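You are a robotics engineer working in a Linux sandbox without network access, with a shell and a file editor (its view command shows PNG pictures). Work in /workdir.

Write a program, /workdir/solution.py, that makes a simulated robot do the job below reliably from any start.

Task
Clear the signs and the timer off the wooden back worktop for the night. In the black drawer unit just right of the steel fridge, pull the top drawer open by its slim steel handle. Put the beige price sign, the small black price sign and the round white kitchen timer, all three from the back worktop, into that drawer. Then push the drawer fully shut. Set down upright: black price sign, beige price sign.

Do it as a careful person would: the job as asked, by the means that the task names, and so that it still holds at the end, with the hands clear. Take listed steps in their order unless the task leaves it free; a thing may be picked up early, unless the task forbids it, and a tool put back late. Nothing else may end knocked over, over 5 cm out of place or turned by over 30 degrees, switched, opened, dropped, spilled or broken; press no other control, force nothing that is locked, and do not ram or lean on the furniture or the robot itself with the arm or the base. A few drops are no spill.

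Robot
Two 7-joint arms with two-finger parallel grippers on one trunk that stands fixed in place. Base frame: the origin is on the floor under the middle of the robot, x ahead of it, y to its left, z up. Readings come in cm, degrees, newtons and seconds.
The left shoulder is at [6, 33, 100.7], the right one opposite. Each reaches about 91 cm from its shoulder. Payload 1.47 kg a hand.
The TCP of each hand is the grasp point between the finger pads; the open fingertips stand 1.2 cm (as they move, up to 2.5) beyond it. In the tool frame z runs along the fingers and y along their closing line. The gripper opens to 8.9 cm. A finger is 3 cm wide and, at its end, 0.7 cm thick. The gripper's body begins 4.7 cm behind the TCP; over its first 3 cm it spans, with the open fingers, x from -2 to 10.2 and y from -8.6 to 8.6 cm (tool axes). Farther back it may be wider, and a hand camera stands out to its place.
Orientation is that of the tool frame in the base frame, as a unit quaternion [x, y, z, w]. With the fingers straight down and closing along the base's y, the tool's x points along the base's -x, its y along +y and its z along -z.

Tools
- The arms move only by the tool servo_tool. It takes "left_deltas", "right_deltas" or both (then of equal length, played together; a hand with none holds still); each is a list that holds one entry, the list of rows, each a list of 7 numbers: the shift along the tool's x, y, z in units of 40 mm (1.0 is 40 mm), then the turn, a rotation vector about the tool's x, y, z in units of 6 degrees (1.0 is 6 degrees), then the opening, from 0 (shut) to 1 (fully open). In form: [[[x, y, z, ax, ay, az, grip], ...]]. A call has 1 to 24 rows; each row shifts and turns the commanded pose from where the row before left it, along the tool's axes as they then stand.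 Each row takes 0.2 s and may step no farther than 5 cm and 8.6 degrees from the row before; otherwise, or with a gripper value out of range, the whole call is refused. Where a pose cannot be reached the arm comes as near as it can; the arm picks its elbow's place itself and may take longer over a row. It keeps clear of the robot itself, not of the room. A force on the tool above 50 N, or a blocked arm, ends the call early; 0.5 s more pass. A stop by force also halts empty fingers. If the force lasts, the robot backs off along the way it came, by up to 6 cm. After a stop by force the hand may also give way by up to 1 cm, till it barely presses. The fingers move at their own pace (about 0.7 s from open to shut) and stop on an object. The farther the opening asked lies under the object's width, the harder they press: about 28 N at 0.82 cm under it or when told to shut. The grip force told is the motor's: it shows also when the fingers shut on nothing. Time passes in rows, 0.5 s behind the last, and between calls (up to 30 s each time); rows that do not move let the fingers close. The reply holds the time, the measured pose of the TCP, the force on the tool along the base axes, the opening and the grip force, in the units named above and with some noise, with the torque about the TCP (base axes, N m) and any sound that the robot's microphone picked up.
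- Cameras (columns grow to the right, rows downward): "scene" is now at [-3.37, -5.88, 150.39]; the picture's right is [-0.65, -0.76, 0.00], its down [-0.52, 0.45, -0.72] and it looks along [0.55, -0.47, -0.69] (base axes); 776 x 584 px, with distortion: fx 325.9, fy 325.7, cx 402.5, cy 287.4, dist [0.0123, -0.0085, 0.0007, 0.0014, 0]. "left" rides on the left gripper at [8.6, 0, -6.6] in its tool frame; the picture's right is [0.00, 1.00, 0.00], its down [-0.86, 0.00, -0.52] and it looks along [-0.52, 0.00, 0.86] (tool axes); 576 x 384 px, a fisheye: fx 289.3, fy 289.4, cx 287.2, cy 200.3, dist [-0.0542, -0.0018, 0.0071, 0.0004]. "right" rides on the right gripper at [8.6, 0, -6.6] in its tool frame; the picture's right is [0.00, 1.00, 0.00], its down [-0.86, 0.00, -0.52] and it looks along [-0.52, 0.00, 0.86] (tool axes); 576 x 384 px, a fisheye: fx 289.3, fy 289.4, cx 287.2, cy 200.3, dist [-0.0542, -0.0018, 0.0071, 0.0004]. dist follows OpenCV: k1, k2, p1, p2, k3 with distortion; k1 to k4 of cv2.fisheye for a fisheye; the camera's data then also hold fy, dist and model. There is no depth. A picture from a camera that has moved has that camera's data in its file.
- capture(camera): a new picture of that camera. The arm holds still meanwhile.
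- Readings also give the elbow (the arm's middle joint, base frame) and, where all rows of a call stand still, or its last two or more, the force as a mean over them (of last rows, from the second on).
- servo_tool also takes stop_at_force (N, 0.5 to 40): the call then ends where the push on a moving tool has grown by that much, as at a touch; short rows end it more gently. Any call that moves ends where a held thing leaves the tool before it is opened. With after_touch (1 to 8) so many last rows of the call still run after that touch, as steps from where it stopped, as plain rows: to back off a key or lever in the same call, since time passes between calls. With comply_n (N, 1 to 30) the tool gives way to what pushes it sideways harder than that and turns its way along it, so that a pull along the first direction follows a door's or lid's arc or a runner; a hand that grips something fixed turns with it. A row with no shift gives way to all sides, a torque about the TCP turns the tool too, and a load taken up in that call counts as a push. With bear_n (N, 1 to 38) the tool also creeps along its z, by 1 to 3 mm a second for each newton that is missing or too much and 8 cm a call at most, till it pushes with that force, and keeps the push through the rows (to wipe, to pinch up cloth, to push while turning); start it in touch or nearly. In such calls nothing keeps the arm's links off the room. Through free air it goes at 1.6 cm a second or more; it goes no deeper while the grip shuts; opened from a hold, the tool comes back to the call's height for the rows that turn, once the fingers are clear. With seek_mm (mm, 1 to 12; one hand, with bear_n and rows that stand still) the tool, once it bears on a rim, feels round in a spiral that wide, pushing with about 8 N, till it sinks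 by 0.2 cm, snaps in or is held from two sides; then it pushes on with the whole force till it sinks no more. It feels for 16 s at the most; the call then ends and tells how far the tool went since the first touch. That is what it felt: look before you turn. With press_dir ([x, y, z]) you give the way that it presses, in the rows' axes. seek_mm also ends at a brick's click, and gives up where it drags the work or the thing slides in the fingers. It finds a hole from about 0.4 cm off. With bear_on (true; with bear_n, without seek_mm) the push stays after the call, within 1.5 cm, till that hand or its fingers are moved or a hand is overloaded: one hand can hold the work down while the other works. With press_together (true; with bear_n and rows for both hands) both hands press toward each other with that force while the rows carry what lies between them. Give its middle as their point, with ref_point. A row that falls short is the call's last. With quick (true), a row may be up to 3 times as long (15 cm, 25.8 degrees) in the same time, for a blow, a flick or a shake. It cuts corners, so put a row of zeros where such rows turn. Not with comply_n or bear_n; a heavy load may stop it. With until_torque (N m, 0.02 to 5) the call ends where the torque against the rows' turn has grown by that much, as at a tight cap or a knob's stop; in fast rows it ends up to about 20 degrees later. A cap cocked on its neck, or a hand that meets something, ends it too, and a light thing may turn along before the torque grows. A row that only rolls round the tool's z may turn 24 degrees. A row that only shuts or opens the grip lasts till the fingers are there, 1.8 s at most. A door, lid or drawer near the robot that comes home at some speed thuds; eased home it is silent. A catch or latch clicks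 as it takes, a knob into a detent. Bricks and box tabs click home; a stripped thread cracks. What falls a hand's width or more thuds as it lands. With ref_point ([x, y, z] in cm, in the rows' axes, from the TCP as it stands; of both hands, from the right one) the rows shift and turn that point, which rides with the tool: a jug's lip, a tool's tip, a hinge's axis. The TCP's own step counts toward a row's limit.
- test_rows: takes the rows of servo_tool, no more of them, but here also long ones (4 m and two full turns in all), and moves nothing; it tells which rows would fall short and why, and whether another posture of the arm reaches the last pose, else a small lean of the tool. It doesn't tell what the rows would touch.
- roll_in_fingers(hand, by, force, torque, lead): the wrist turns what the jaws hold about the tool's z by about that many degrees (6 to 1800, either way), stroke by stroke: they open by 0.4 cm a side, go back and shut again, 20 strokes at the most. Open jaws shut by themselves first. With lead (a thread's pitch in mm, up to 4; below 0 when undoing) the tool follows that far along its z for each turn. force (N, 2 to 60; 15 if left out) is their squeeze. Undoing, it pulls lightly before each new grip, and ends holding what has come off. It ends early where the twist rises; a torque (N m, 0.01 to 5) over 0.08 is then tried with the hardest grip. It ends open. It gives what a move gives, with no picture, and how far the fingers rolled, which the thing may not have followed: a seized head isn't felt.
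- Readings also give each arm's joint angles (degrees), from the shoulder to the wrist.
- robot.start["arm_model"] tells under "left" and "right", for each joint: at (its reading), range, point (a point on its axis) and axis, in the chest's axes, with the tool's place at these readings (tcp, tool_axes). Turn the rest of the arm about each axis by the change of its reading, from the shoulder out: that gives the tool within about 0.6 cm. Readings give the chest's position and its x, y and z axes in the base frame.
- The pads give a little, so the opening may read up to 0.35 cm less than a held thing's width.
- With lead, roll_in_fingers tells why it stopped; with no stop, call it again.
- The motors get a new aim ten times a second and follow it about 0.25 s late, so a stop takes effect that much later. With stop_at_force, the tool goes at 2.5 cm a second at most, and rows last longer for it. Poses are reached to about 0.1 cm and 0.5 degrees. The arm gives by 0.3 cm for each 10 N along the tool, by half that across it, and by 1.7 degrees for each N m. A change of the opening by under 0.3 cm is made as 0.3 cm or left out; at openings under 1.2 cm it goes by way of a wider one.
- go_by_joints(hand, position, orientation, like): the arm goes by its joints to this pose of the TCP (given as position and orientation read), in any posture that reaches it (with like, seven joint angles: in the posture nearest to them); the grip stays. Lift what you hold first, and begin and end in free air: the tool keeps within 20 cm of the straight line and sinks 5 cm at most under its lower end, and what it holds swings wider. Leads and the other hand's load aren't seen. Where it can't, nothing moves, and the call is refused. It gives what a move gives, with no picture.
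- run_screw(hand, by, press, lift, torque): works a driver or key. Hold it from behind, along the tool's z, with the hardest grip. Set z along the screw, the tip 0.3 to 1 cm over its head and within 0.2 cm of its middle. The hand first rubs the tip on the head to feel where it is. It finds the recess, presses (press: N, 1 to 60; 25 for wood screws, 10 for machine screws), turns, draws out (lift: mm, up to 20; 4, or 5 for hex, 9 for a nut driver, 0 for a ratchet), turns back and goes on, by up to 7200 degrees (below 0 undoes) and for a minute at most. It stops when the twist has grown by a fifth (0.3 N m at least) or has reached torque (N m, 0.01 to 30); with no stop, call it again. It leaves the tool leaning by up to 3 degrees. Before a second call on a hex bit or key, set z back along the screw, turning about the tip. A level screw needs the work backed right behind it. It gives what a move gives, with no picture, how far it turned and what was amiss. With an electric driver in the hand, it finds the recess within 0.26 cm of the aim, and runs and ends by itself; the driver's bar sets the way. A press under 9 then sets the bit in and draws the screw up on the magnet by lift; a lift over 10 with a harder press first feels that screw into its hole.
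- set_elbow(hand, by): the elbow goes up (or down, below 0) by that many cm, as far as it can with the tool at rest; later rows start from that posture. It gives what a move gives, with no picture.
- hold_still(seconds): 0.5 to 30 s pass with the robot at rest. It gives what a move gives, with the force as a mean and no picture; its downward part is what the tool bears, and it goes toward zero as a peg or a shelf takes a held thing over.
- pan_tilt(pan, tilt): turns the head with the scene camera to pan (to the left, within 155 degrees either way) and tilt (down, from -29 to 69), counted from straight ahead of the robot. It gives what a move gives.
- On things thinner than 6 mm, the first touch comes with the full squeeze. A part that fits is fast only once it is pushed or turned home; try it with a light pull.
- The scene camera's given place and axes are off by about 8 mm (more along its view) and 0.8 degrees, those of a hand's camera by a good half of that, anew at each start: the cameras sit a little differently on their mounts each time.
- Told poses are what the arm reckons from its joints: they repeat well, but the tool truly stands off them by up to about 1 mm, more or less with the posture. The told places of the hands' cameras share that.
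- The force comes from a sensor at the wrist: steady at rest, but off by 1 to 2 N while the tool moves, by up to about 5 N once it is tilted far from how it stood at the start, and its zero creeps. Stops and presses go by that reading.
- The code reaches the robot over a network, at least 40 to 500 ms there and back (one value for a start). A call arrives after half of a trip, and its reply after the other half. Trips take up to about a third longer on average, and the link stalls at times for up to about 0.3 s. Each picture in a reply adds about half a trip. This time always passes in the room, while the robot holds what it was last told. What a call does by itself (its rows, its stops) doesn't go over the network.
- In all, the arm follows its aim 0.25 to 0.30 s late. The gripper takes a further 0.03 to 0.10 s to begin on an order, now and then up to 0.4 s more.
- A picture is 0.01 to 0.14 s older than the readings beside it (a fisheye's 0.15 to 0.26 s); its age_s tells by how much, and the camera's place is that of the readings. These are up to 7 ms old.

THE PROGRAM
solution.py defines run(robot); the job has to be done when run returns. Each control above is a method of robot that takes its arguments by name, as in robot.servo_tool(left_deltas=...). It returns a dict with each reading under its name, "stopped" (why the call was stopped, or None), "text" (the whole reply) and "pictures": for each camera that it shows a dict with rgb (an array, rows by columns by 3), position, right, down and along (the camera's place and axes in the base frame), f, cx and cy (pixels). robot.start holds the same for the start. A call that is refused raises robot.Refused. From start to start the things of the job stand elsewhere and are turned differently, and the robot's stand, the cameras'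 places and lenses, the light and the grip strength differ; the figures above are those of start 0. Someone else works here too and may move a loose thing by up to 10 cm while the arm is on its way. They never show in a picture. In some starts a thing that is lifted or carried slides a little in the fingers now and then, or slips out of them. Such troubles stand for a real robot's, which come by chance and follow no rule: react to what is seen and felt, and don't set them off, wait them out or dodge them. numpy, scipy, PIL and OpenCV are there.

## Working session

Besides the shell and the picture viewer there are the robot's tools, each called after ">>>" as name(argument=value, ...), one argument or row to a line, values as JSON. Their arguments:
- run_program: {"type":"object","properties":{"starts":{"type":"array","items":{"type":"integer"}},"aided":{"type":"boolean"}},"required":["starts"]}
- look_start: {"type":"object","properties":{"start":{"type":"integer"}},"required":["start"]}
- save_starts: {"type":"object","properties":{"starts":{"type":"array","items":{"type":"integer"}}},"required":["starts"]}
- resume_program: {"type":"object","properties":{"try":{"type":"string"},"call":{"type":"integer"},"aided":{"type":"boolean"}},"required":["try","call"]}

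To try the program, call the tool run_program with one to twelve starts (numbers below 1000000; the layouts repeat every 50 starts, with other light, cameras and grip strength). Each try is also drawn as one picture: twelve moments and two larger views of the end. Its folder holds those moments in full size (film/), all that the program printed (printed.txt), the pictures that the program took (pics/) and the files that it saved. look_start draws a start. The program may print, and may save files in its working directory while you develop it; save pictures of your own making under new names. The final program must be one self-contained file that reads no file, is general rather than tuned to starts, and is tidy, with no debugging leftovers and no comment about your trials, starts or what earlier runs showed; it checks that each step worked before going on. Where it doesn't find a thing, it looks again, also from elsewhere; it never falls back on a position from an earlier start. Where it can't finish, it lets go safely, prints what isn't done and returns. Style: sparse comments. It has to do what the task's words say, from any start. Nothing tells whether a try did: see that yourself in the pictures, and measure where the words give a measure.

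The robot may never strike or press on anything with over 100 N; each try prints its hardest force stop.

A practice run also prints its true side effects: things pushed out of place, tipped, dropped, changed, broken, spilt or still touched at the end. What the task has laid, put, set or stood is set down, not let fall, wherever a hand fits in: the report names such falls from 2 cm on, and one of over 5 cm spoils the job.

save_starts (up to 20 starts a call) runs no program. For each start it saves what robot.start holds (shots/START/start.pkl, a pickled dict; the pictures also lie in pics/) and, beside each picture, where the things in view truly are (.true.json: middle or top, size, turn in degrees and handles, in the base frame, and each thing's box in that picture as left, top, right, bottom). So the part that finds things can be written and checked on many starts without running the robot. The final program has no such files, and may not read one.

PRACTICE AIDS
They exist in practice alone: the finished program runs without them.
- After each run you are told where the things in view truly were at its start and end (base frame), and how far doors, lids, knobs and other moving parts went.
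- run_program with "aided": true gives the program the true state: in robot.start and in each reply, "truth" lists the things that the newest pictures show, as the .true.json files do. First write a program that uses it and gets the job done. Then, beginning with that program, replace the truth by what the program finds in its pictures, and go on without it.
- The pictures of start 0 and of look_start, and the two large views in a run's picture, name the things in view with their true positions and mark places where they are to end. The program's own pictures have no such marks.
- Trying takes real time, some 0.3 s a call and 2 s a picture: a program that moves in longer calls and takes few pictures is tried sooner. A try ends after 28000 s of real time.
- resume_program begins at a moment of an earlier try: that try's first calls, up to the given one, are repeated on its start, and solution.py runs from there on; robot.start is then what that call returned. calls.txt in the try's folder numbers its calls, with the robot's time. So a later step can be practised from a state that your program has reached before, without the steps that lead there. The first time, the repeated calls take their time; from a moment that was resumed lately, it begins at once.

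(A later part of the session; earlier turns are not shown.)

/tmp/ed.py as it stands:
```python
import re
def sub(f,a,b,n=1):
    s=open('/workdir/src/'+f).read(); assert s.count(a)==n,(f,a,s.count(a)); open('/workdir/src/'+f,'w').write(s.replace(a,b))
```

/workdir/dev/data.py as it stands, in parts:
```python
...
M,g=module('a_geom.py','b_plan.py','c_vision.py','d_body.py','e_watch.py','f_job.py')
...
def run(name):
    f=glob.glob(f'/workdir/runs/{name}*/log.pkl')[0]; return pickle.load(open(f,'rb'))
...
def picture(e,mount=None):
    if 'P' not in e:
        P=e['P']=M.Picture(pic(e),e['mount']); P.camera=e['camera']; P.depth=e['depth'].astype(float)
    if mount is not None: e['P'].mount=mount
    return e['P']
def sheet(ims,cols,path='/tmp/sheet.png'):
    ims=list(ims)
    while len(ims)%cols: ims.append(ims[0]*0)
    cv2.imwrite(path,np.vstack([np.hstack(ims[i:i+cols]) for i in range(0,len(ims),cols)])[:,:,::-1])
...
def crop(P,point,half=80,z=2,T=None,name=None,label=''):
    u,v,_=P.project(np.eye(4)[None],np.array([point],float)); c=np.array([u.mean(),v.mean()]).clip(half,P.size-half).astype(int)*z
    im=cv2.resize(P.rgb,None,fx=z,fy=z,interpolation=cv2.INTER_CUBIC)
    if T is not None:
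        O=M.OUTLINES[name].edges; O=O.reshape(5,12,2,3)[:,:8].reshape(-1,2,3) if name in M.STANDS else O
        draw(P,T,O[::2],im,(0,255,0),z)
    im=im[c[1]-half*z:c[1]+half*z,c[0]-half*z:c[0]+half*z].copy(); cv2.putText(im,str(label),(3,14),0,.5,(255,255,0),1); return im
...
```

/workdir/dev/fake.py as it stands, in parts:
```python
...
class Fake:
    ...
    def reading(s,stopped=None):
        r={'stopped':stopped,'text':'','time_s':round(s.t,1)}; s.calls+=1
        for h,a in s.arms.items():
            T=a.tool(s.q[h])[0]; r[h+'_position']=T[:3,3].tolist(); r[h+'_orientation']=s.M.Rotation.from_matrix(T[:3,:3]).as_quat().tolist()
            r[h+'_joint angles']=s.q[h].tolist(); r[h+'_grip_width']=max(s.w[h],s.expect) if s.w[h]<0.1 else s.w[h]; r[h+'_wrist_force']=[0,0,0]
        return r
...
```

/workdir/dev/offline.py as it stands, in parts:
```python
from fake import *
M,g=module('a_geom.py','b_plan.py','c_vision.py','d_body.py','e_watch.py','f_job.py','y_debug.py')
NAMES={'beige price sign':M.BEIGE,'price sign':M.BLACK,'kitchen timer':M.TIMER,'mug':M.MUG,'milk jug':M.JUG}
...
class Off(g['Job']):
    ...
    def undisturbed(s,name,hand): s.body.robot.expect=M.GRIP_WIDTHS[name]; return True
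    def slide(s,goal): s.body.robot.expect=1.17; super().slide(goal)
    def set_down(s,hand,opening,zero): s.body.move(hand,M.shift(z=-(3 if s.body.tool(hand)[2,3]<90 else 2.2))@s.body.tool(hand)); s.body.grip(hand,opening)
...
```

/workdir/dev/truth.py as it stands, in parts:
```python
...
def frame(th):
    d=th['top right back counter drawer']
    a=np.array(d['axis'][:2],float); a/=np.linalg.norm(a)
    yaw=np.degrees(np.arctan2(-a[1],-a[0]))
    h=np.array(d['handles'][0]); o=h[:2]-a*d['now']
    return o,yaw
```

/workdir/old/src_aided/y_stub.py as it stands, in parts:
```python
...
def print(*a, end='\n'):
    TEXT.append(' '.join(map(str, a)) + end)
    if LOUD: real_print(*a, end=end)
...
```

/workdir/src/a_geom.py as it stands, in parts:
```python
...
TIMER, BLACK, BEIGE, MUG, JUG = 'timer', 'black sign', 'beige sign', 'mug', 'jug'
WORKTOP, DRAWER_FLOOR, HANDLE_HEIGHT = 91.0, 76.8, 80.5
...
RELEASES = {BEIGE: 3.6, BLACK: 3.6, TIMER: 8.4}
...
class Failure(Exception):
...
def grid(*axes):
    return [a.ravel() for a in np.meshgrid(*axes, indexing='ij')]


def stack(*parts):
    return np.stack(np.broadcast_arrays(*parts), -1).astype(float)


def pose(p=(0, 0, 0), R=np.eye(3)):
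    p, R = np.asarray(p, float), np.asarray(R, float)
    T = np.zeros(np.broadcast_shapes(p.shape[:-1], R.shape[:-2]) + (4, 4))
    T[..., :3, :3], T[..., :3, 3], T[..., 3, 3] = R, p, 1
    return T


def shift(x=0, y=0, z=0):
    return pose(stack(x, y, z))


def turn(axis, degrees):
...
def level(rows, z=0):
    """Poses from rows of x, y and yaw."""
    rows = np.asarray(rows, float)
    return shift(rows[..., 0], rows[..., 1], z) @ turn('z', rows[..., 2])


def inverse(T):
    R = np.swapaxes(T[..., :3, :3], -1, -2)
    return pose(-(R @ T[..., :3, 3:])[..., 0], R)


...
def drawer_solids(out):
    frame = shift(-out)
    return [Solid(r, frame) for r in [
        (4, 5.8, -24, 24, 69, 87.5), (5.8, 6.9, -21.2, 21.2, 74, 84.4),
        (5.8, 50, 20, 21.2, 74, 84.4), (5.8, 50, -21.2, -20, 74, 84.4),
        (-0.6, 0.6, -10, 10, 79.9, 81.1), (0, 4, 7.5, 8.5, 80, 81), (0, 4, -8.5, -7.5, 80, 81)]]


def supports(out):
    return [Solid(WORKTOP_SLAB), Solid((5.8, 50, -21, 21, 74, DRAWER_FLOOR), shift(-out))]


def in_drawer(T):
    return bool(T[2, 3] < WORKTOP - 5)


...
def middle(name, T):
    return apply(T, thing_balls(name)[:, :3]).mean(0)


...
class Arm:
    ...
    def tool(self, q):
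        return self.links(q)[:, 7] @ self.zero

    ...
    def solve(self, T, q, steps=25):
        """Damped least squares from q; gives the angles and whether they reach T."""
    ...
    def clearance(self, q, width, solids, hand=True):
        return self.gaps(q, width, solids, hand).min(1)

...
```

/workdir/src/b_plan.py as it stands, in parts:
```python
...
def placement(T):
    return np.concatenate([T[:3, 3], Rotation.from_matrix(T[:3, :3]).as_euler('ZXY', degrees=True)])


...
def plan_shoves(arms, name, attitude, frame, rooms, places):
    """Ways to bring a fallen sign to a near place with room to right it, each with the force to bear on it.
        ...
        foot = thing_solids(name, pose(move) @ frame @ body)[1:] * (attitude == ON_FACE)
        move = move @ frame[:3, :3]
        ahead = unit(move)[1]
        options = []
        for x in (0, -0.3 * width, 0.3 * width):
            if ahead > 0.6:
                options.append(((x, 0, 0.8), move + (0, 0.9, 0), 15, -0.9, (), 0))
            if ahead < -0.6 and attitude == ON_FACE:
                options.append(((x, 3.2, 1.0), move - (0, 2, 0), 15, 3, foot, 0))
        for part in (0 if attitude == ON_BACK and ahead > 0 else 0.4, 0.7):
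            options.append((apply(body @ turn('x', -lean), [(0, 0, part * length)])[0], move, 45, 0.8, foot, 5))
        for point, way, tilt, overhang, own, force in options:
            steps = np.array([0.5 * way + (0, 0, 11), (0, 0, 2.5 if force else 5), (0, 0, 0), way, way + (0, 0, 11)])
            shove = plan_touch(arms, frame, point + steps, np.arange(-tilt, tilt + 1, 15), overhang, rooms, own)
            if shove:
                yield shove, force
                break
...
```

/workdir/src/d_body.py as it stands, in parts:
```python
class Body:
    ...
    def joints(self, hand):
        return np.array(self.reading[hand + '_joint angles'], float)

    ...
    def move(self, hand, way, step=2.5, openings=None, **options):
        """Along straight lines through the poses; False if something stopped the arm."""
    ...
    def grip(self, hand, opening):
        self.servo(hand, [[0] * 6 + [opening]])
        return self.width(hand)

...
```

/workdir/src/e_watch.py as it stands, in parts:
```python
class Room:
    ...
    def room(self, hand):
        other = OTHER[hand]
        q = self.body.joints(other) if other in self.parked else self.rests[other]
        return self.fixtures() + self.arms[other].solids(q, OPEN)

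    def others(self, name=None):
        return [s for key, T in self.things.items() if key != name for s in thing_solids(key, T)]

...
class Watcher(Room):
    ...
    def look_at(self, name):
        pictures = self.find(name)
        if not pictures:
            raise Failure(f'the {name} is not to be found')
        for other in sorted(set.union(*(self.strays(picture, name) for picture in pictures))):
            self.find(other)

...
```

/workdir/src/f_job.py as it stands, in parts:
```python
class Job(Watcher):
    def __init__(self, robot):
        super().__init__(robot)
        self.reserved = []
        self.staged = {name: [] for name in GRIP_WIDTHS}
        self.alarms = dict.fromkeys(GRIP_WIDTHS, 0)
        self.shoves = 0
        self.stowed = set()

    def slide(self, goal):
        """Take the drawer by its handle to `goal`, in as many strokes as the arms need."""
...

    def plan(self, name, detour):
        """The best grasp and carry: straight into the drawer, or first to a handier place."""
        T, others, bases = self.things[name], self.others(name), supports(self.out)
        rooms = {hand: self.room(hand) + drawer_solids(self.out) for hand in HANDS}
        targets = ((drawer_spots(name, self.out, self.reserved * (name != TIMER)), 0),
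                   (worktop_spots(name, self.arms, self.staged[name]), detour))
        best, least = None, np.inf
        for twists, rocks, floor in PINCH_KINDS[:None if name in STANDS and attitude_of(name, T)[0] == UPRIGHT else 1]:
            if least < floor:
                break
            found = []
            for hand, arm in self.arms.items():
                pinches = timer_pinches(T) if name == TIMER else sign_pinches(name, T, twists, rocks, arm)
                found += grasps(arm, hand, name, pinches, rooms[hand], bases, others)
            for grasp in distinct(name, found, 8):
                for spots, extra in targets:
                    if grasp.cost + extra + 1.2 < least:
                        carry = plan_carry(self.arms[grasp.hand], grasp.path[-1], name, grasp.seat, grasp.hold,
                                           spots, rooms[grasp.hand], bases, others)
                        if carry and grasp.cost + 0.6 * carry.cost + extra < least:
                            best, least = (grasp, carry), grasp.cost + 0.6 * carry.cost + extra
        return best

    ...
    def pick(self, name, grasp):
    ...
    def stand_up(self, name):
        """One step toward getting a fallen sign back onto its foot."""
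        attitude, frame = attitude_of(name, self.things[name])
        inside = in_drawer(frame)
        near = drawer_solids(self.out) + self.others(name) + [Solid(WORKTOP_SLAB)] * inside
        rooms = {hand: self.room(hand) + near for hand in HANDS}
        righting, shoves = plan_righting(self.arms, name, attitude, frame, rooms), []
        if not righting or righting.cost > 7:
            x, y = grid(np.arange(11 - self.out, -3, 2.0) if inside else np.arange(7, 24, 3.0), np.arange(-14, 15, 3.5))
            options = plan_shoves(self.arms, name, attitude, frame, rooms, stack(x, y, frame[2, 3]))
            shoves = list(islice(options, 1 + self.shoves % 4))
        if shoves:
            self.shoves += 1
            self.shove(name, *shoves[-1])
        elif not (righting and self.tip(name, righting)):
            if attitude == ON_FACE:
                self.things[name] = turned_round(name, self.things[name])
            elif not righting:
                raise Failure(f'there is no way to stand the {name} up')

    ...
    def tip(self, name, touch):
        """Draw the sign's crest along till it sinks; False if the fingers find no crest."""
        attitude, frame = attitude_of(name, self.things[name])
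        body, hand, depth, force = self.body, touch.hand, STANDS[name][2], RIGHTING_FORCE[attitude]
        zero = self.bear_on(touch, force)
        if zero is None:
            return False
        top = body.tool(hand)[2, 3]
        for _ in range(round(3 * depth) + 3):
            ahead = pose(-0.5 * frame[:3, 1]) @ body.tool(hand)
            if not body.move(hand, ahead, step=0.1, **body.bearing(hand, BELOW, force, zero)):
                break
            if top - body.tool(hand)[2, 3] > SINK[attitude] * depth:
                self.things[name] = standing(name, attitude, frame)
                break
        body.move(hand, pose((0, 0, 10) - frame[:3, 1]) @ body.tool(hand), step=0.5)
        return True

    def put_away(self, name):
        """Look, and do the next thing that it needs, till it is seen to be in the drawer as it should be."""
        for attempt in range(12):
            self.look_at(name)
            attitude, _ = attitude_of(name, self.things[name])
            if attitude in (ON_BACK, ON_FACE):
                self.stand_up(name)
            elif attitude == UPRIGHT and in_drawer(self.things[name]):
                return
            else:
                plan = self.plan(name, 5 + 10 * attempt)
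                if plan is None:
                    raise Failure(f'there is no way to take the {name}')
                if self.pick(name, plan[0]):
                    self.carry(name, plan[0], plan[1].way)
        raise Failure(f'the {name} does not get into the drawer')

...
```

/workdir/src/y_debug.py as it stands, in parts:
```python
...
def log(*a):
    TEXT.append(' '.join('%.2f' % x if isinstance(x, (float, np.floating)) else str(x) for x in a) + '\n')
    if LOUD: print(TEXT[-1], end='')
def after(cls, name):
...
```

```bash
cd /tmp; cat > e4.py <<'E'
from ed import sub
sub('b_plan.py',"move - (0, 2, 0), 15, 3, foot, 0","move - (0, 1.4, 0), 15, 3, foot, 0")
sub('f_job.py',"""        self.shoves = 0
""","""        self.tips = self.shoves = 0
""")
sub('f_job.py',"""    def plan(self, name, detour):""","""    def widen(self, name):
        \"\"\"Bring a thing in the drawer away from the worktop; False if the drawer has no travel left.\"\"\"
        if not in_drawer(self.things[name]) or self.widest - self.out < 3:
            return False
        goal, self.widest = self.widest, self.out
        self.slide(goal)
        return True

    def plan(self, name, detour):""")
sub('f_job.py',"""        if not righting or righting.cost > 7:
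            x, y = grid(np.arange(11 - self.out, -3, 2.0) if inside else np.arange(7, 24, 3.0), np.arange(-14, 15, 3.5))
            options = plan_shoves(self.arms, name, attitude, frame, rooms, stack(x, y, frame[2, 3]))
            shoves = list(islice(options, 1 + self.shoves % 4))
        if shoves:
            self.shoves += 1
""","""        if not righting or righting.cost > 7 or self.tips > 2:
            if middle(name, self.things[name])[0] > -8 and self.widen(name):
                return
            x, y = grid(np.arange(11 - self.out, -3, 2.0) if inside else np.arange(7, 24, 3.0), np.arange(-14, 15, 3.5))
            options = plan_shoves(self.arms, name, attitude, frame, rooms, stack(x, y, frame[2, 3]))
            shoves = list(islice(options, 1 + self.shoves % 4))
        if shoves:
            self.tips, self.shoves = 0, self.shoves + 1
""")
sub('f_job.py',"""        top = body.tool(hand)[2, 3]
""","""        self.tips += 1
        top = body.tool(hand)[2, 3]
""")
sub('f_job.py',"""        for attempt in range(12):
            self.look_at(name)
""","""        self.tips = self.shoves = 0
        for attempt in range(14):
            self.look_at(name)
""")
sub('f_job.py',"""                if plan is None:
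                    raise Failure(f'there is no way to take the {name}')
                if self.pick(name, plan[0]):
""","""                if not (plan or self.widen(name)):
                    raise Failure(f'there is no way to take the {name}')
                if plan and self.pick(name, plan[0]):
""")
E
python3 e4.py; cat > /workdir/src/x_drop.py <<'E'

_put = Job.put_away
def put_away(self, name):
    _put(self, name)
    done = self.__dict__.setdefault('dropped', set())
    if name in done: return
    done.add(name); body = self.body
    rng = np.random.default_rng(int(abs(body.mount[0, 3]) * 1000) + len(done) + 77)
    for k in range(1 if name == TIMER else 2):
        if abs(self.out - min(29, self.limit)) > 3: self.slide(min(29, self.limit))
        self.widest = self.limit
        self.look_at(name)
        keep = globals()['drawer_spots']
        aim = np.array([rng.uniform(10 - self.out, -2), rng.uniform(-16, 16), rng.uniform(-180, 180)])
        def spots(*a):
            s, c = keep(*a); return s, 0.25 * np.linalg.norm(s[:, :2] - aim[:2], axis=1) + np.abs((s[:, 3] - aim[2] + 180) % 360 - 180) / 60
        globals()['drawer_spots'] = spots
        plan = self.plan(name, np.inf); globals()['drawer_spots'] = keep
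        if not plan or not self.pick(name, plan[0]): log('NO DROP', name); continue
        grasp, way = plan[0], plan[1].way; hand = grasp.hand
        body.move(hand, way[1:5], step=1.5); body.move(hand, way[5:21], step=1.8)
        U = body.tool(hand) @ inverse(grasp.hold); rock = rng.choice([-30, -15, 0, 0, 0, 20, 35]) * (1.5 if name == TIMER else 1)
        pivot = pose(body.tool(hand)[:3, 3], U[:3, :3]); T = shift(rng.choice([0, 0, 4]) * (U[0, 3] > -10)) @ pivot @ turn('x', rock) @ inverse(pivot) @ body.tool(hand)
        arm = self.arms[hand]; q, ok = arm.solve(T[None], body.joints(hand)[None])
        if ok[0] and arm.clearance(q, 4, self.room(hand) + drawer_solids(self.out) + supports(self.out) + self.others(name))[0] > 0.3: body.move(hand, T, step=1)
        log('DROP', name, placement(body.tool(hand) @ inverse(grasp.hold)), 't', body.reading['time_s'])
        body.grip(hand, RELEASES[name] + 0.5)
        x, y, _, yaw = placement(U)[:4]; self.things[name] = level((x, y, yaw), WORKTOP if x > 0 else DRAWER_FLOOR)
        body.move(hand, shift(z=7.5) @ body.tool(hand), step=1.5)
        _put(self, name); log('RECOVERED', name, 't', body.reading['time_s'])
Job.put_away = put_away
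@after(Room, 'plan_rests')
def _(s, r): s.limit = s.widest
@after(Job, 'widen')
def _(s, r, name): log('WIDEN', r)
E
cd /workdir; dev/build.sh a_geom.py b_plan.py c_vision.py d_body.py e_watch.py f_job.py y_debug.py x_drop.py; sed -i 's/s.body.robot.expect=1.17; super().slide(goal)/s.body.robot.expect=1.17; super().slide(goal)/' dev/offline.py; time dev/all.sh
```

```text
1764 /workdir/solution.py

start 0 no truth mug no truth jug done 15 s; sim 276 calls 147 short 0 face [0.43, 0.49, 0.49] 
start 1 done 38 s; sim 400 calls 213 short 0 face [0.22, 0.22, 0.22] 
start 2 no truth mug no truth jug done 24 s; sim 329 calls 171 short 0 face [0.47, 0.55, 0.55] 
start 3 done 15 s; sim 301 calls 161 short 0 face [0.48, 0.49, 0.52] 
start 4 done 43 s; sim 322 calls 171 short 0 face [0.46, 0.51, 0.51] 
start 5 no truth mug no truth jug done 31 s; sim 311 calls 164 short 0 face [0.33, 0.33, 0.36] 
start 6 no truth mug no truth jug done 27 s; sim 275 calls 145 short 0 face [0.42, 0.42, 0.5] 
start 7 no truth mug no truth jug done 31 s; sim 274 calls 147 short 0 face [0.51, 0.51, 0.59] 
start 8 no truth jug done 20 s; sim 298 calls 160 short 0 face [0.3, 0.33, 0.33] 
start 9 no truth mug no truth jug done 25 s; sim 276 calls 150 short 0 face [0.49, 0.49, 0.51] 
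start 10 no truth mug no truth jug done 26 s; sim 297 calls 159 short 0 face [0.48, 0.54, 0.59] 
start 11 no truth mug no truth jug done 17 s; sim 293 calls 157 short 0 face [0.45, 0.45, 0.47] 
start 12 no truth mug no truth jug done 28 s; sim 302 calls 164 short 0 face [0.51, 0.54, 0.55] 
start 13 no truth mug no truth jug done 23 s; sim 284 calls 150 short 0 face [0.51, 0.51, 0.52] 
start 14 no truth mug no truth jug done 22 s; sim 303 calls 162 short 0 face [0.33, 0.33, 0.45] 
start 15 done 17 s; sim 263 calls 143 short 0 face [0.31, 0.42, 0.51] 
start 16 no truth mug no truth jug done 22 s; sim 264 calls 143 short 0 face [0.34, 0.34, 0.49] 
start 17 done 24 s; sim 421 calls 222 short 0 face [0.42, 0.42, 0.51] 
start 18 done 28 s; sim 267 calls 144 short 0 face [0.41, 0.48, 0.51] 
start 19 no truth mug no truth jug done 16 s; sim 304 calls 162 short 0 face [0.48, 0.48, 0.49] 
start 20 no truth mug no truth jug done 22 s; sim 293 calls 157 short 0 face [0.31, 0.45, 0.48] 
start 21 no truth jug done 17 s; sim 288 calls 154 short 0 face [0.35, 0.49, 0.5] 
start 22 no truth mug no truth jug done 26 s; sim 274 calls 147 short 0 face [0.34, 0.42, 0.51] 
start 23 no truth mug done 26 s; sim 357 calls 188 short 0 face [0.48, 0.48, 0.48] 
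start 24 no truth mug no truth jug done 25 s; sim 315 calls 169 short 0 face [0.48, 0.48, 0.51] 
start 25 no truth mug no truth jug done 16 s; sim 294 calls 158 short 0 face [0.49, 0.49, 0.49] 
start 26 done 36 s; sim 293 calls 154 short 0 face [0.31, 0.38, 0.48] 
start 27 done 24 s; sim 311 calls 166 short 0 face [0.49, 0.49, 0.51] 
start 28 no truth jug done 29 s; sim 292 calls 154 short 0 face [0.33, 0.34, 0.34] 
start 29 no truth jug done 19 s; sim 295 calls 158 short 0 face [0.48, 0.48, 0.49]
real	6m32.759s
user	10m59.869s
sys	0m26.504s
```

>>> run_program(
  starts=[63,66,67,70,71,73],
  aided=true,
)

```text
start 63: the program ran to its end; ended at 877 s after 407 calls; force stops 0; side effects: timer tipped; timer was dropped, not set down; price sign was dropped, not set down; tea time sign was dropped, not set down; picture: runs/030_start63/film.png
truly, at the start (base frame, cm): top right back counter drawer middle [83.5, 19.0, 78.8], slid to 3.0 (shut 0.0, open 47.5); kitchen timer middle [65.4, -1.9, 92.7], turned -108.0 degrees; price sign middle [67.8, 13.4, 93.9], turned 172.0 degrees; beige price sign middle [85.9, 1.3, 95.0], turned -128.0 degrees; dial middle [65.4, -1.9, 95.8], turned to 0.0 degrees (shut 0.0, open 355.0); oven door middle [65.1, -36.0, 122.9], turned to 0.0 degrees (shut 0.0, open 88.0); oven time dial middle [64.1, -24.3, 147.5], turned to 0.0 degrees (shut 0.0, open 180.0)
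truly, at the end (base frame, cm): top right back counter drawer middle [86.5, 19.0, 78.8], slid to 0.0 (shut 0.0, open 47.5); kitchen timer middle [90.3, 20.7, 79.9], turned -17.0 degrees; price sign middle [96.9, 3.5, 79.6], turned -39.0 degrees; beige price sign middle [83.0, 22.1, 80.8], turned -134.0 degrees; oven stop key middle [65.2, -24.3, 153.0], slid to -0.0 (shut 0.0, open 0.2); oven time dial middle [64.1, -24.3, 147.5], turned to 0.0 degrees (shut 0.0, open 180.0); oven start key middle [65.2, -47.7, 153.0], slid to -0.0 (shut 0.0, open 0.2); oven door middle [65.1, -36.0, 122.9], turned to 0.0 degrees (shut 0.0, open 88.0)
truly, parts that move: top right back counter drawer slides from 0 (shut) to 475 (open) mm: 30 at the start, -0 to 376.3 on the way, 0 at the end; dial turns from 0 (shut) to 355 (open) degrees: 0 at the start, 0 to 0.3 on the way, 0.3 at the end; oven door turns from 0 (shut) to 88 (open) degrees: 0 at the start, 0 to 0 on the way, 0 at the end; oven time dial turns from 0 (shut) to 180 (open) degrees: 0 at the start, 0 to 0 on the way, 0 at the end; oven stop key slides from 0 (shut) to 2 (open) mm: -0 at the start, -0 to -0 on the way, -0 at the end; right espresso machine steam knob turns from 0 (shut) to 90 (open) degrees: 0 at the start, 0 to 0 on the way, 0 at the end; right espresso machine brew knob turns from 0 (shut) to 60 (open) degrees: 0 at the start, 0 to 0 on the way, 0 at the end; oven power switch turns from -9 (shut) to 9 (open) degrees: 9 at the start, 9 to 9 on the way, 9 at the end
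Left for now: there is no way to take the timer.
Not done: putting away the timer.

start 66: the program ran to its end; ended at 939 s after 450 calls; force stops 0; side effects: timer was dropped, not set down; price sign was dropped, not set down; picture: runs/030_start66/film.png
truly, at the start (base frame, cm): top right back counter drawer middle [78.6, 14.0, 78.8], slid to 3.0 (shut 0.0, open 47.5); kitchen timer middle [72.2, -14.3, 92.7], turned -41.0 degrees; price sign middle [70.2, -5.1, 93.9], turned -15.0 degrees; beige price sign middle [87.8, 5.5, 95.0], turned 1.0 degrees; oven door middle [60.1, -41.0, 122.9], turned to 0.0 degrees (shut 0.0, open 88.0); dial middle [72.2, -14.3, 95.8], turned to 0.0 degrees (shut 0.0, open 355.0)
truly, at the end (base frame, cm): top right back counter drawer middle [81.6, 14.0, 78.8], slid to 0.0 (shut 0.0, open 47.5); kitchen timer middle [68.3, 19.6, 78.5], turned -127.0 degrees; price sign middle [72.1, 3.0, 79.6], turned 62.0 degrees; beige price sign middle [75.2, 13.1, 80.8], turned 44.0 degrees; oven stop key middle [60.2, -29.3, 153.0], slid to -0.0 (shut 0.0, open 0.2); oven time dial middle [59.1, -29.3, 147.5], turned to 0.0 degrees (shut 0.0, open 180.0); oven start key middle [60.2, -52.7, 153.0], slid to -0.0 (shut 0.0, open 0.2); oven door middle [60.1, -41.0, 122.9], turned to 0.0 degrees (shut 0.0, open 88.0); right espresso machine steam knob middle [65.6, 60.5, 129.2], turned to 0.0 degrees (shut 0.0, open 90.0)
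truly, parts that move: top right back counter drawer slides from 0 (shut) to 475 (open) mm: 30 at the start, -0 to 287.8 on the way, 0 at the end; oven door turns from 0 (shut) to 88 (open) degrees: 0 at the start, 0 to 0 on the way, 0 at the end; dial turns from 0 (shut) to 355 (open) degrees: 0 at the start, 0 to 0.5 on the way, 0.5 at the end; right espresso machine steam knob turns from 0 (shut) to 90 (open) degrees: 0 at the start, 0 to 0 on the way, 0 at the end; coffee grinder speed dial turns from 0 (shut) to 120 (open) degrees: 0 at the start, 0 to 0 on the way, 0 at the end; right espresso machine brew knob turns from 0 (shut) to 60 (open) degrees: 0 at the start, 0 to 0 on the way, 0 at the end; oven power switch turns from -9 (shut) to 9 (open) degrees: 9 at the start, 9 to 9 on the way, 9 at the end; second right back counter drawer slides from 0 (shut) to 475 (open) mm: 0 at the start, 0 to 0 on the way, 0 at the end
Done.

start 67: the program ran to its end; ended at 1096 s after 498 calls; force stops 0; side effects: timer was dropped, not set down; price sign was dropped, not set down; tea time sign was dropped, not set down; picture: runs/030_start67/film.png
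truly, at the start (base frame, cm): top right back counter drawer middle [73.9, 23.0, 78.8], slid to 3.0 (shut 0.0, open 47.5); kitchen timer middle [66.9, 6.4, 92.7], turned -149.0 degrees; price sign middle [57.3, 12.7, 93.9], turned 174.0 degrees; beige price sign middle [90.7, 9.5, 95.0], turned -77.0 degrees; right espresso machine steam knob middle [31.9, 46.7, 129.2], turned to 0.0 degrees (shut 0.0, open 90.0); milk jug middle [53.7, 31.1, 96.0], turned -45.0 degrees; mug middle [63.6, 24.1, 95.7], turned -25.0 degrees; dial middle [66.9, 6.4, 95.8], turned to 0.0 degrees (shut 0.0, open 355.0)
truly, at the end (base frame, cm): top right back counter drawer middle [76.0, 25.2, 78.8], slid to 0.0 (shut 0.0, open 47.5); kitchen timer middle [79.1, 17.0, 78.5], turned -16.0 degrees; price sign middle [80.9, 10.2, 79.6], turned 10.0 degrees; beige price sign middle [67.8, 24.3, 80.8], turned 126.0 degrees; right espresso machine steam knob middle [31.9, 46.7, 129.2], turned to 0.0 degrees (shut 0.0, open 90.0)
truly, parts that move: top right back counter drawer slides from 0 (shut) to 475 (open) mm: 30 at the start, -0 to 293.2 on the way, 0 at the end; right espresso machine steam knob turns from 0 (shut) to 90 (open) degrees: 0 at the start, 0 to 0 on the way, 0 at the end; dial turns from 0 (shut) to 355 (open) degrees: 0 at the start, 0 to 0.1 on the way, 0.1 at the end; coffee grinder speed dial turns from 0 (shut) to 120 (open) degrees: 0 at the start, 0 to 0 on the way, 0 at the end; right espresso machine brew knob turns from 0 (shut) to 60 (open) degrees: 0 at the start, 0 to 0 on the way, 0 at the end; left espresso machine brew knob turns from 0 (shut) to 60 (open) degrees: 0 at the start, 0 to 0 on the way, 0 at the end; oven door turns from 0 (shut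) to 88 (open) degrees: 0 at the start, 0 to 0 on the way, 0 at the end; second right back counter drawer slides from 0 (shut) to 475 (open) mm: 0 at the start, 0 to 0 on the way, 0 at the end
Done.

start 70: the program ran to its end; ended at 1025 s after 439 calls; force stops 0; side effects: price sign tipped; price sign was dropped, not set down; picture: runs/030_start70/film.png
truly, at the start (base frame, cm): top right back counter drawer middle [78.6, 14.0, 78.8], slid to 3.0 (shut 0.0, open 47.5); kitchen timer middle [84.1, 6.2, 92.7], turned -65.0 degrees; price sign middle [59.5, 12.3, 93.9], turned 55.0 degrees; beige price sign middle [62.1, -0.1, 95.0], turned 149.0 degrees; oven door middle [60.1, -41.0, 122.9], turned to 0.0 degrees (shut 0.0, open 88.0)
truly, at the end (base frame, cm): top right back counter drawer middle [44.0, 14.0, 78.8], slid to 37.57 (shut 0.0, open 47.5); kitchen timer middle [50.8, 5.2, 78.5], turned -105.0 degrees; top right back counter drawer inside top [50.5, 14.0, 76.8], turned -90.0 degrees; price sign middle [33.4, 19.2, 80.8], turned -73.0 degrees; beige price sign middle [38.5, 20.2, 80.8], turned 165.0 degrees; dial middle [50.8, 5.2, 81.5], turned to 0.1 degrees (shut 0.0, open 355.0); mug middle [72.0, 32.4, 95.7], turned -70.0 degrees; right espresso machine steam knob middle [65.6, 60.5, 129.2], turned to 0.0 degrees (shut 0.0, open 90.0)
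truly, parts that move: top right back counter drawer slides from 0 (shut) to 475 (open) mm: 30 at the start, 30 to 375.7 on the way, 375.7 at the end; oven door turns from 0 (shut) to 88 (open) degrees: 0 at the start, 0 to 0 on the way, 0 at the end; right espresso machine steam knob turns from 0 (shut) to 90 (open) degrees: 0 at the start, 0 to 0 on the way, 0 at the end; dial turns from 0 (shut) to 355 (open) degrees: 0 at the start, 0 to 0.1 on the way, 0.1 at the end; coffee grinder speed dial turns from 0 (shut) to 120 (open) degrees: 0 at the start, 0 to 0 on the way, 0 at the end; second right back counter drawer slides from 0 (shut) to 475 (open) mm: 0 at the start, 0 to 0 on the way, 0 at the end; third right back counter drawer slides from 0 (shut) to 475 (open) mm: 0 at the start, 0 to 0 on the way, 0 at the end; oven power switch turns from -9 (shut) to 9 (open) degrees: 9 at the start, 9 to 9 on the way, 9 at the end
Left for now: there is no way to take the black sign.
Stopped: can't multiply sequence by non-int of type 'numpy.bool'.
Not done: putting away the black sign, shutting the drawer.

start 71: the program ran to its end; ended at 1018 s after 400 calls; force stops 0; side effects: timer was dropped, not set down; tea time sign was dropped, not set down; price sign was dropped, not set down; picture: runs/030_start71/film.png
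truly, at the start (base frame, cm): top right back counter drawer middle [73.5, 9.0, 78.8], slid to 3.0 (shut 0.0, open 47.5); kitchen timer middle [67.6, -10.2, 92.7], turned -125.0 degrees; price sign middle [75.9, 6.8, 93.9], turned -134.0 degrees; beige price sign middle [57.5, 11.3, 95.0], turned 149.0 degrees; dial middle [67.6, -10.2, 95.8], turned to 0.0 degrees (shut 0.0, open 355.0); oven door middle [55.1, -46.0, 122.9], turned to 0.0 degrees (shut 0.0, open 88.0); mug middle [67.0, 33.9, 95.7], turned -70.0 degrees
truly, at the end (base frame, cm): top right back counter drawer middle [76.5, 9.0, 78.8], slid to 0.0 (shut 0.0, open 47.5); kitchen timer middle [63.5, -1.3, 78.5], turned -28.0 degrees; price sign middle [66.9, 24.6, 79.6], turned -113.0 degrees; beige price sign middle [72.3, 2.5, 80.8], turned -38.0 degrees; oven stop key middle [55.2, -34.3, 153.0], slid to -0.0 (shut 0.0, open 0.2); oven time dial middle [54.1, -34.3, 147.5], turned to 0.0 degrees (shut 0.0, open 180.0); oven start key middle [55.2, -57.7, 153.0], slid to -0.0 (shut 0.0, open 0.2); right espresso machine steam knob middle [60.6, 55.5, 129.2], turned to 0.0 degrees (shut 0.0, open 90.0); oven door middle [55.1, -46.0, 122.9], turned to 0.0 degrees (shut 0.0, open 88.0)
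truly, parts that move: top right back counter drawer slides from 0 (shut) to 475 (open) mm: 30 at the start, -0 to 290.2 on the way, 0 at the end; dial turns from 0 (shut) to 355 (open) degrees: 0 at the start, 0 to 0 on the way, 0 at the end; oven door turns from 0 (shut) to 88 (open) degrees: 0 at the start, 0 to 0 on the way, 0 at the end; right espresso machine steam knob turns from 0 (shut) to 90 (open) degrees: 0 at the start, 0 to 0 on the way, 0 at the end; coffee grinder speed dial turns from 0 (shut) to 120 (open) degrees: 0 at the start, 0 to 0 on the way, 0 at the end; right espresso machine brew knob turns from 0 (shut) to 60 (open) degrees: 0 at the start, 0 to 0 on the way, 0 at the end; oven power switch turns from -9 (shut) to 9 (open) degrees: 9 at the start, 9 to 9 on the way, 9 at the end; second right back counter drawer slides from 0 (shut) to 475 (open) mm: 0 at the start, 0 to 0 on the way, 0 at the end
Done.

start 73: the program ran to its end; ended at 1017 s after 455 calls; force stops 0; side effects: price sign was dropped, not set down; timer was dropped, not set down; tea time sign was dropped, not set down; picture: runs/030_start73/film.png
truly, at the start (base frame, cm): top right back counter drawer middle [63.5, -1.0, 78.8], slid to 3.0 (shut 0.0, open 47.5); kitchen timer middle [67.7, -35.1, 92.7], turned -162.0 degrees; price sign middle [44.2, 3.0, 93.9], turned 59.0 degrees; beige price sign middle [52.4, -35.5, 95.0], turned -165.0 degrees; mug middle [57.0, 7.4, 95.7], turned -70.0 degrees; milk jug middle [55.0, 19.4, 96.0], turned -90.0 degrees; oven door middle [45.1, -56.0, 122.9], turned to 0.0 degrees (shut 0.0, open 88.0); lid middle [80.0, 27.0, 114.1], turned -90.0 degrees; dial middle [67.7, -35.1, 95.8], turned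 to 0.0 degrees (shut 0.0, open 355.0)
truly, at the end (base frame, cm): top right back counter drawer middle [66.5, -1.0, 78.8], slid to -0.0 (shut 0.0, open 47.5); oven start key middle [45.2, -67.7, 153.0], slid to -0.0 (shut 0.0, open 0.2); oven time dial middle [44.1, -44.3, 147.5], turned to 0.0 degrees (shut 0.0, open 180.0); oven door middle [45.1, -56.0, 122.9], turned to 0.0 degrees (shut 0.0, open 88.0)
truly, parts that move: top right back counter drawer slides from 0 (shut) to 475 (open) mm: 30 at the start, -0 to 273.9 on the way, -0 at the end; oven door turns from 0 (shut) to 88 (open) degrees: 0 at the start, 0 to 0 on the way, 0 at the end; dial turns from 0 (shut) to 355 (open) degrees: 0 at the start, 0 to 0.1 on the way, 0 at the end; coffee grinder speed dial turns from 0 (shut) to 120 (open) degrees: 0 at the start, 0 to 0 on the way, 0 at the end; second right back counter drawer slides from 0 (shut) to 475 (open) mm: 0 at the start, 0 to 0 on the way, 0 at the end; third right back counter drawer slides from 0 (shut) to 475 (open) mm: 0 at the start, 0 to 0 on the way, 0 at the end; oven power switch turns from -9 (shut) to 9 (open) degrees: 9 at the start, 9 to 9 on the way, 9 at the end; oven start key slides from 0 (shut) to 2 (open) mm: -0 at the start, -0 to -0 on the way, -0 at the end
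Done.
```

```bash
cd /workdir; for s in 63 66 67 70 71 73; do echo "== $s"; grep -v "^ sight\|^  press\|^mount\|^picked\|^carried\|^stroke\|^drawer\|^cpu" runs/030_start$s/notes.txt | cut -c1-140 | sed 's/ \+/ /g' | tail -n +3; done
```

```text
== 63
plan beige sign left 0.37 4.60 pitch 78.00 [0. 0.] 0.65 [-15.5 -0. 76.8 -75. ] cpu 1
DROP beige sign [-15.5 0. 93.2 -75.2 0.1 0.3] t 206.10
TIP beige sign True right 0.18 [-16. -7.8 76.8 -52.9] 
RECOVERED beige sign t 266.80
plan beige sign left 0.53 4.60 pitch 78.00 [0. 0.] 1.41 [ -9.5 7.5 76.8 -135. ] cpu 1
DROP beige sign [ -6.1 7.5 93.2 -134.4 -1.1 -1.2] t 308.50
RECOVERED beige sign t 321.50
plan black sign right 1.61 4.60 pitch 70.00 [0. 0.] 0.87 [ -13.5 12.5 76.8 -150. ] cpu 2
plan black sign left 1.99 3.00 pitch 74.00 [0. 0.] 2.90 [ -11.5 -10. 76.8 -105. ] cpu 4
DROP black sign [ -8.6 -10.7 93.2 -105. 34.8 0.1] t 427.50
WIDEN True
TIP black sign True left 1.57 [ -7. -12. 76.8 -45.7] 
RECOVERED black sign t 537.80
NO PLAN black sign inf
NO DROP black sign
plan timer right 1.45 8.90 pitch 80.00 [0. 0.] 0.81 [-11.6 -10. 76.8 30. ] cpu 1
plan timer right 1.49 8.90 pitch 80.00 [0. 0.] 5.25 [ -7.6 -7.5 76.8 105. ] cpu 3
DROP timer [ -3.5 -7.5 93.3 105.1 0.1 0.1] t 707.90
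STRAYS {'black sign'} 54
NO PLAN timer 5
WIDEN True
NO PLAN timer 15
WIDEN False
== 66
ALARM beige sign 13
NOT PICKED beige sign 4.55 t 130.10
plan beige sign left 1.57 4.60 pitch 51.00 [0. 0.] 2.24 [-9.4 10. 76.8 75. ] cpu 2
plan beige sign left 0.79 4.60 pitch 78.00 [0. 0.] 1.83 [ -7.4 -12.5 76.8 30. ] cpu 2
STOP left 242.70 [-8.5 -6.2 98.2] [] stopped in row 21 (left hand): the held thing left the tool; the commanded pose is now the measured one
DROP beige sign [-3.8 -7. 93.2 40.6 -0.1 -0.3] t 244.10
TIP beige sign True right 1.13 [-4.2 -6.2 76.8 51.5] 
RECOVERED beige sign t 304.90
plan beige sign left 0.45 4.60 pitch 78.00 [0. 0.] 2.53 [-7.4 -2.5 76.8 45. ] cpu 2
STOP left 340.40 [-8.4 -3.7 91.4] [] stopped in row 9 (left hand): the held thing left the tool; the commanded pose is now the measured one
DROP beige sign [ -6.4 -3.4 93.7 45. -15. -0.1] t 346.00
TIP beige sign True left 0.49 [-6.5 -4.6 76.8 47.4] 
RECOVERED beige sign t 404.90
plan black sign left 1.89 4.60 pitch 70.00 [0. 0.] 1.18 [ -15.4 12.5 76.8 -105. ] cpu 2
plan black sign left 1.39 4.60 pitch 74.00 [0. 0.] 2.05 [-17.4 5. 76.8 -60. ] cpu 1
DROP black sign [-15.9 5.8 93.1 -60.3 19.8 -0.1] t 502.60
SHOVE 0 [-3.6 6.9] black sign left 4.14 [-14.1 9.4 76.8 -10.1] back
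SHOVE 5 [-3.7 3.6] black sign right 0.47 [-15.2 8.9 76.8 -38.9] back
TIP black sign True left 0.63 [-17. 6.1 76.8 -38.3] 
RECOVERED black sign t 631.90
plan black sign left 1.58 4.60 pitch 74.00 [0. 0.] 4.14 [ -7.4 -12.5 76.8 75. ] cpu 3
DROP black sign [ -9. -12.1 93. 74.7 19.9 0.4] t 685.30
RECOVERED black sign t 699.80
plan timer left 2.52 8.90 pitch 60.00 [0. 0.] 2.60 [-13.4 7.5 76.8 -75. ] cpu 3
plan timer right 1.58 8.90 pitch 80.00 [0. 0.] 5.85 [-13.4 7.5 76.8 -0. ] cpu 3
DROP timer [-13.4 7.5 93.2 -0. -0.2 -0. ] t 799.10
RECOVERED timer t 821.50
== 67
plan beige sign right 0.40 4.60 pitch 78.00 [0. 0.] 3.11 [-11.5 10. 76.8 -30. ] cpu 3
DROP beige sign [-12.8 8. 94.4 -29.8 -29.8 0.2] t 268.20
SHOVE 5 [ 1.4 -4.3] beige sign left 0.09 [-13.9 6.3 76.8 -68.7] back
TIP beige sign True right 1.16 [-14. 6.2 76.8 -68.7] back
RECOVERED beige sign t 396.40
plan beige sign right 0.44 4.60 pitch 78.00 [0. 0.] 2.60 [-11.5 10. 76.8 120. ] cpu 3
DROP beige sign [-13. 9.1 93.2 120. 19.9 0.5] t 441.70
TIP beige sign True left 0.65 [-6. 5. 76.8 85.4] 
RECOVERED beige sign t 508.50
plan black sign right 1.47 4.60 pitch 74.00 [0. 0.] 1.46 [ -15.5 -5. 76.8 -165. ] cpu 2
plan black sign right 1.50 4.60 pitch 74.00 [0. 0.] 4.02 [ -11.5 -12.5 76.8 -105. ] cpu 3
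DROP black sign [ -11.5 -12.6 93.2 -105.2 -0. -0.3] t 633.50
RECOVERED black sign t 664.40
plan black sign right 1.53 4.60 pitch 74.00 [0. 0.] 5.08 [-13.5 -7.5 76.8 -60. ] cpu 3
DROP black sign [-14.5 -8.1 93.8 -60.1 -15. -0.3] t 715.20
TIP black sign True left 1.53 [-14.2 -16.9 76.8 -33.9] 
RECOVERED black sign t 788.40
plan timer left 1.46 8.90 pitch 80.00 [0. 0.] 2.13 [ -9.5 -7.5 76.8 135. ] cpu 1
plan timer left 1.34 8.90 pitch 90.00 [0. 0.] 5.28 [-9.5 -7.5 76.8 -0. ] cpu 3
DROP timer [-9.4 -7.6 93.3 -0.1 -0.1 -0.1] t 945.00
RECOVERED timer t 973.90
== 70
STOP right 161.30 [-12. -11. 98.1] [] stopped in row 24 (right hand): the held thing left the tool; the commanded pose is now the measure
LOST beige sign [-11.4 -10. 76.8 150.1] 
SHOVE 5 [2.5 1. ] beige sign right 0.13 [ -13.1 -5.4 76.8 -143.8] back
TIP beige sign True right 0.17 [ -15.7 -1.6 76.8 -144.2] 
plan beige sign left 0.50 4.60 pitch 78.00 [0. 0.] 1.55 [ -9.4 7.5 76.8 120. ] cpu 1
DROP beige sign [-10.8 6.6 93.1 119.9 20. -0.1] t 311.40
TIP beige sign True left 0.85 [ -5.8 12.7 76.8 131.9] 
RECOVERED beige sign t 388.70
plan beige sign right 0.50 4.60 pitch 78.00 [0. 0.] 1.64 [ -13.4 7.5 76.8 -135. ] cpu 2
STOP right 429.20 [-13.5 5.1 98.2] [] stopped in row 21 (right hand): the held thing left the tool; the commanded pose is now the measure
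DROP beige sign [ -11.5 7. 93.2 -158.7 0. 0.4] t 430.30
TIP beige sign True left 0.40 [ -7.8 11.5 76.8 165.8] 
RECOVERED beige sign t 516.80
plan black sign left 1.47 4.60 pitch 74.00 [0. 0.] 0.51 [ -9.4 -12.5 76.8 60. ] cpu 1
plan black sign left 1.46 4.60 pitch 74.00 [0. 0.] 4.03 [-13.4 0. 76.8 180. ] cpu 3
DROP black sign [-13.3 2.2 94.5 179.4 -30. -0. ] t 655.20
NO PLAN black sign 5
WIDEN True
NO PLAN black sign 15
WIDEN False
plan timer left 2.19 8.90 pitch 50.00 [0. 0.] 0.59 [ -8.3 -12.5 76.8 -15. ] cpu 1
STOP left 813.10 [ -8.8 -12.2 91.2] ['stop_at_force'] stopped in row 3 (left hand): the held thing left the tool; the commanded pose is now
LOST timer [ -8.2 -12.6 76.8 -15.1] 
NO PLAN timer inf
NO DROP timer
NO PLAN black sign 5
SWING left 984.30 [ 38. -60. 12. 118. -8. 67. 71.] [ 91. -85. 23. 142. -16. 110. 142.] [110. -77. 21. 140. -22. 116. 158.] None
SWING left 984.30 [-15. -35. -0. 95. -1. 25. 1.] [ 91. -85. 23. 142. -16. 110. 142.] [110. -77. 21. 140. -22. 116. 158.] None
WIDEN True
UNCONFIRMED black sign
== 71
plan beige sign right 0.33 4.60 pitch 78.00 [0. 0.] 1.67 [-11.6 12.5 76.8 135. ] cpu 1
DROP beige sign [-11.6 12.5 93.2 135. 0. -0.2] t 233.20
TIP beige sign True right 1.62 [ -4. 10.8 76.8 121.3] 
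RECOVERED beige sign t 319.80
plan beige sign right 0.60 4.60 pitch 78.00 [0. 0.] 2.21 [-13.6 -10. 76.8 -45. ] cpu 2
DROP beige sign [-13.5 -10. 93.2 -44.8 -0.2 -0.3] t 367.70
TIP beige sign True left 0.24 [-11.5 -10.7 76.8 -37.6] 
RECOVERED beige sign t 461.90
plan black sign right 2.43 4.60 pitch 50.00 [0. 0.] 0.93 [ -9.6 15. 76.8 -150. ] cpu 1
plan black sign right 1.71 4.60 pitch 74.00 [0. 0.] 6.17 [ -5.6 5. 76.8 150. ] cpu 11
DROP black sign [ -5.5 5. 93.2 150.1 -0.3 0.1] t 609.40
TIP black sign True right 0.52 [ -7.3 7.5 76.8 173.7] 
RECOVERED black sign t 678.40
plan black sign left 2.29 3.00 pitch 70.00 [0. 0.] 2.79 [-11.6 7.5 76.8 -75. ] cpu 2
DROP black sign [-11.5 7.5 93.2 -75.3 0.3 -0.2] t 728.80
RECOVERED black sign t 749.90
plan timer right 1.47 8.90 pitch 80.00 [0. 0.] 1.03 [-11.6 5. 76.8 -30. ] cpu 1
plan timer left 1.52 8.90 pitch 80.00 [0. 0.] 3.98 [-13.6 -12.5 76.8 120. ] cpu 5
DROP timer [-13.7 -12.5 93.2 119.9 0. 0. ] t 900.50
RECOVERED timer t 914.70
== 73
plan beige sign left 0.42 4.60 pitch 78.00 [0. 0.] 0.53 [ -14.4 -5. 76.8 -105. ] cpu 2
DROP beige sign [ -11.5 -5.8 93.4 -104.8 35. -0.1] t 252.70
TIP beige sign True left 0.65 [ -9.1 -3.3 76.8 -130.9] 
RECOVERED beige sign t 309.80
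plan beige sign left 0.95 4.60 pitch 78.00 [0. 0.] 6.48 [ -10.4 -7.5 76.8 -105. ] cpu 4
DROP beige sign [ -10.4 -7.6 93.1 -105.2 0. -0.4] t 347.80
SHOVE 5 [0.7 4.1] beige sign left 0.28 [-7.5 -8.4 76.8 44.8] face
TIP beige sign True left 4.86 [-7.6 -8.4 76.8 43.5] face
RECOVERED beige sign t 448.90
plan black sign left 1.36 4.60 pitch 74.00 [0. 0.] 1.85 [ -6.4 7.5 76.8 120. ] cpu 2
plan black sign right 1.55 4.60 pitch 74.00 [0. 0.] 1.90 [-10.4 7.5 76.8 60. ] cpu 1
DROP black sign [-10.4 7.5 93.2 60. -0.1 -0.1] t 588.10
TIP black sign True right 1.90 [-6.9 5.8 76.8 57.8] 
RECOVERED black sign t 647.40
plan black sign right 1.66 4.60 pitch 74.00 [0. 0.] 3.92 [ -6.4 15. 76.8 150. ] cpu 3
DROP black sign [ -6.4 15. 93.2 150.1 -0. 0.3] t 682.80
TIP black sign True right 1.17 [-6. 10.1 76.8 98.1] 
RECOVERED black sign t 733.50
plan timer right 2.26 8.90 pitch 60.00 [0. 0.] 3.61 [-8.4 -2.5 76.8 45. ] cpu 1
plan timer right 1.32 8.90 pitch 90.00 [0. 0.] 6.25 [-10.4 0. 76.8 -75. ] cpu 5
DROP timer [-10.3 0.1 93.2 -75.2 0.1 -0.2] t 843.00
RECOVERED timer t 854.90
```

```bash
cd /workdir; grep -A12 "DROP black" runs/030_start70/notes.txt | cut -c1-130; tail -12 runs/030_start70/notes.txt | cut -c1-150; grep -A14 "^DROP timer" runs/030_start63/notes.txt | cut -c1-130
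```

```text
DROP black sign [-13.3   2.2  94.5 179.4 -30.   -0. ] t 655.20
 sight black sign [42] [ -14.5    6.5   76.8 -163.8]  [68, 45, 45, 25, 22]
 sight black sign [42, 43] [ -17.8    5.    76.8 -152.7] left [124, 121, 65, 23, 13]
 sight black sign [42, 43, 44] [ -17.8    5.    76.8 -152.7] left [129, 129, 72, 27, 23]
 sight black sign [42, 43, 44, 45] [ -17.8    4.8   76.8 -149. ] left [205, 192, 68, 19, 14]
NO PLAN black sign 5
stroke right 37.83 1.11
drawer 37.80 pic 46 t 735.00
WIDEN True
 sight black sign [47] [-22.9   5.5  76.8  -0.5]  [56, 44, 44, 39, 27]
 sight black sign [47, 48] [-22.9   5.3  76.8  -2.5]  [55, 50, 49, 23, 16]
 sight black sign [47, 48, 49] [ -26.7    4.7   76.8 -130.6] left [131, 126, 58, 19, 11]
 sight black sign [47, 48, 49, 50] [ -26.8    4.8   76.8 -147.7] left [199, 174, 85, 55, 3]
NO PLAN black sign 5
stroke right 37.85 1.11
SWING left 984.30 [ 38. -60.  12. 118.  -8.  67.  71.] [ 91. -85.  23. 142. -16. 110. 142.] [110. -77.  21. 140. -22. 116. 158.] None
SWING left 984.30 [-15. -35.  -0.  95.  -1.  25.   1.] [ 91. -85.  23. 142. -16. 110. 142.] [110. -77.  21. 140. -22. 116. 158.] None
drawer 37.90 pic 65 t 986.20
WIDEN True
 sight black sign [66] [-22.9   5.6  76.8   0.4]  [59, 44, 40, 40, 36]
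 sight black sign [66, 67] [-22.8   5.9  76.8   7.9]  [57, 44, 44, 34, 27]
 sight black sign [66, 67, 68] [-26.9   5.2  76.8   0.4] right [123, 121, 65, 29, 29]
 sight black sign [66, 67, 68, 69] [ -26.9    5.1   76.8 -152.3] left [146, 143, 73, 36, 13]
UNCONFIRMED black sign
cpu 118.97
DROP timer [ -3.5  -7.5  93.3 105.1   0.1   0.1] t 707.90
 sight timer [54] [  -1.5   -0.1   76.8 -110.6] left [179, 48]
 sight timer [54, 55] [  -1.5   -0.1   76.8 -109.2] left [305, 41]
STRAYS {'black sign'} 54
 sight black sign [56] [  4.8 -16.5  76.8 -38.7]  [106, 65, 50, 46, 41]
 sight black sign [56, 57] [  4.5 -16.6  76.8 -39.6]  [275, 105, 103, 88, 77]
NO PLAN timer 5
stroke right 37.63 1.12
drawer 37.70 pic 58 t 772.40
WIDEN True
 sight timer [59] [ -9.6   0.2  76.8 -96.6] left [157, 38]
 sight timer [59, 60] [ -10.    -0.1   76.8 -106.1] left [301, 31]
NO PLAN timer 15
WIDEN False
 sight beige sign [61] [ -18.     4.5   76.8 -134.1]  [209, 79, 79, 55, 32]
```

```bash
cd /workdir; cat > /tmp/b.py <<'E'
import sys; sys.path.insert(0,'/workdir/dev')
from data import *
ims=[]
L=run('030_start70'); print([ (t['centre'],t['yaw'],t['tilt'],t['foot_top_z']) for t in L[45]['truth'] if t['name']=='price sign'],M.placement(L[45]['mount']))
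ims+=[crop(picture(L[i]),(-17,5,80),80,2,label=i) for i in (42,43,44,45)]
L=run('030_start63'); ims+=[crop(picture(L[i]),(-1.5 if i<58 else -10,0,80),160,1,label=i) for i in (54,55,59,60)]
sheet(ims,4)
E
python3 /tmp/b.py
```

```text
[([42.4, 19.2, 80.9], -73.0, 88, [76.8, 85.0])] [-57.2 -13.5   0.   -0.2   0.    0. ]
```

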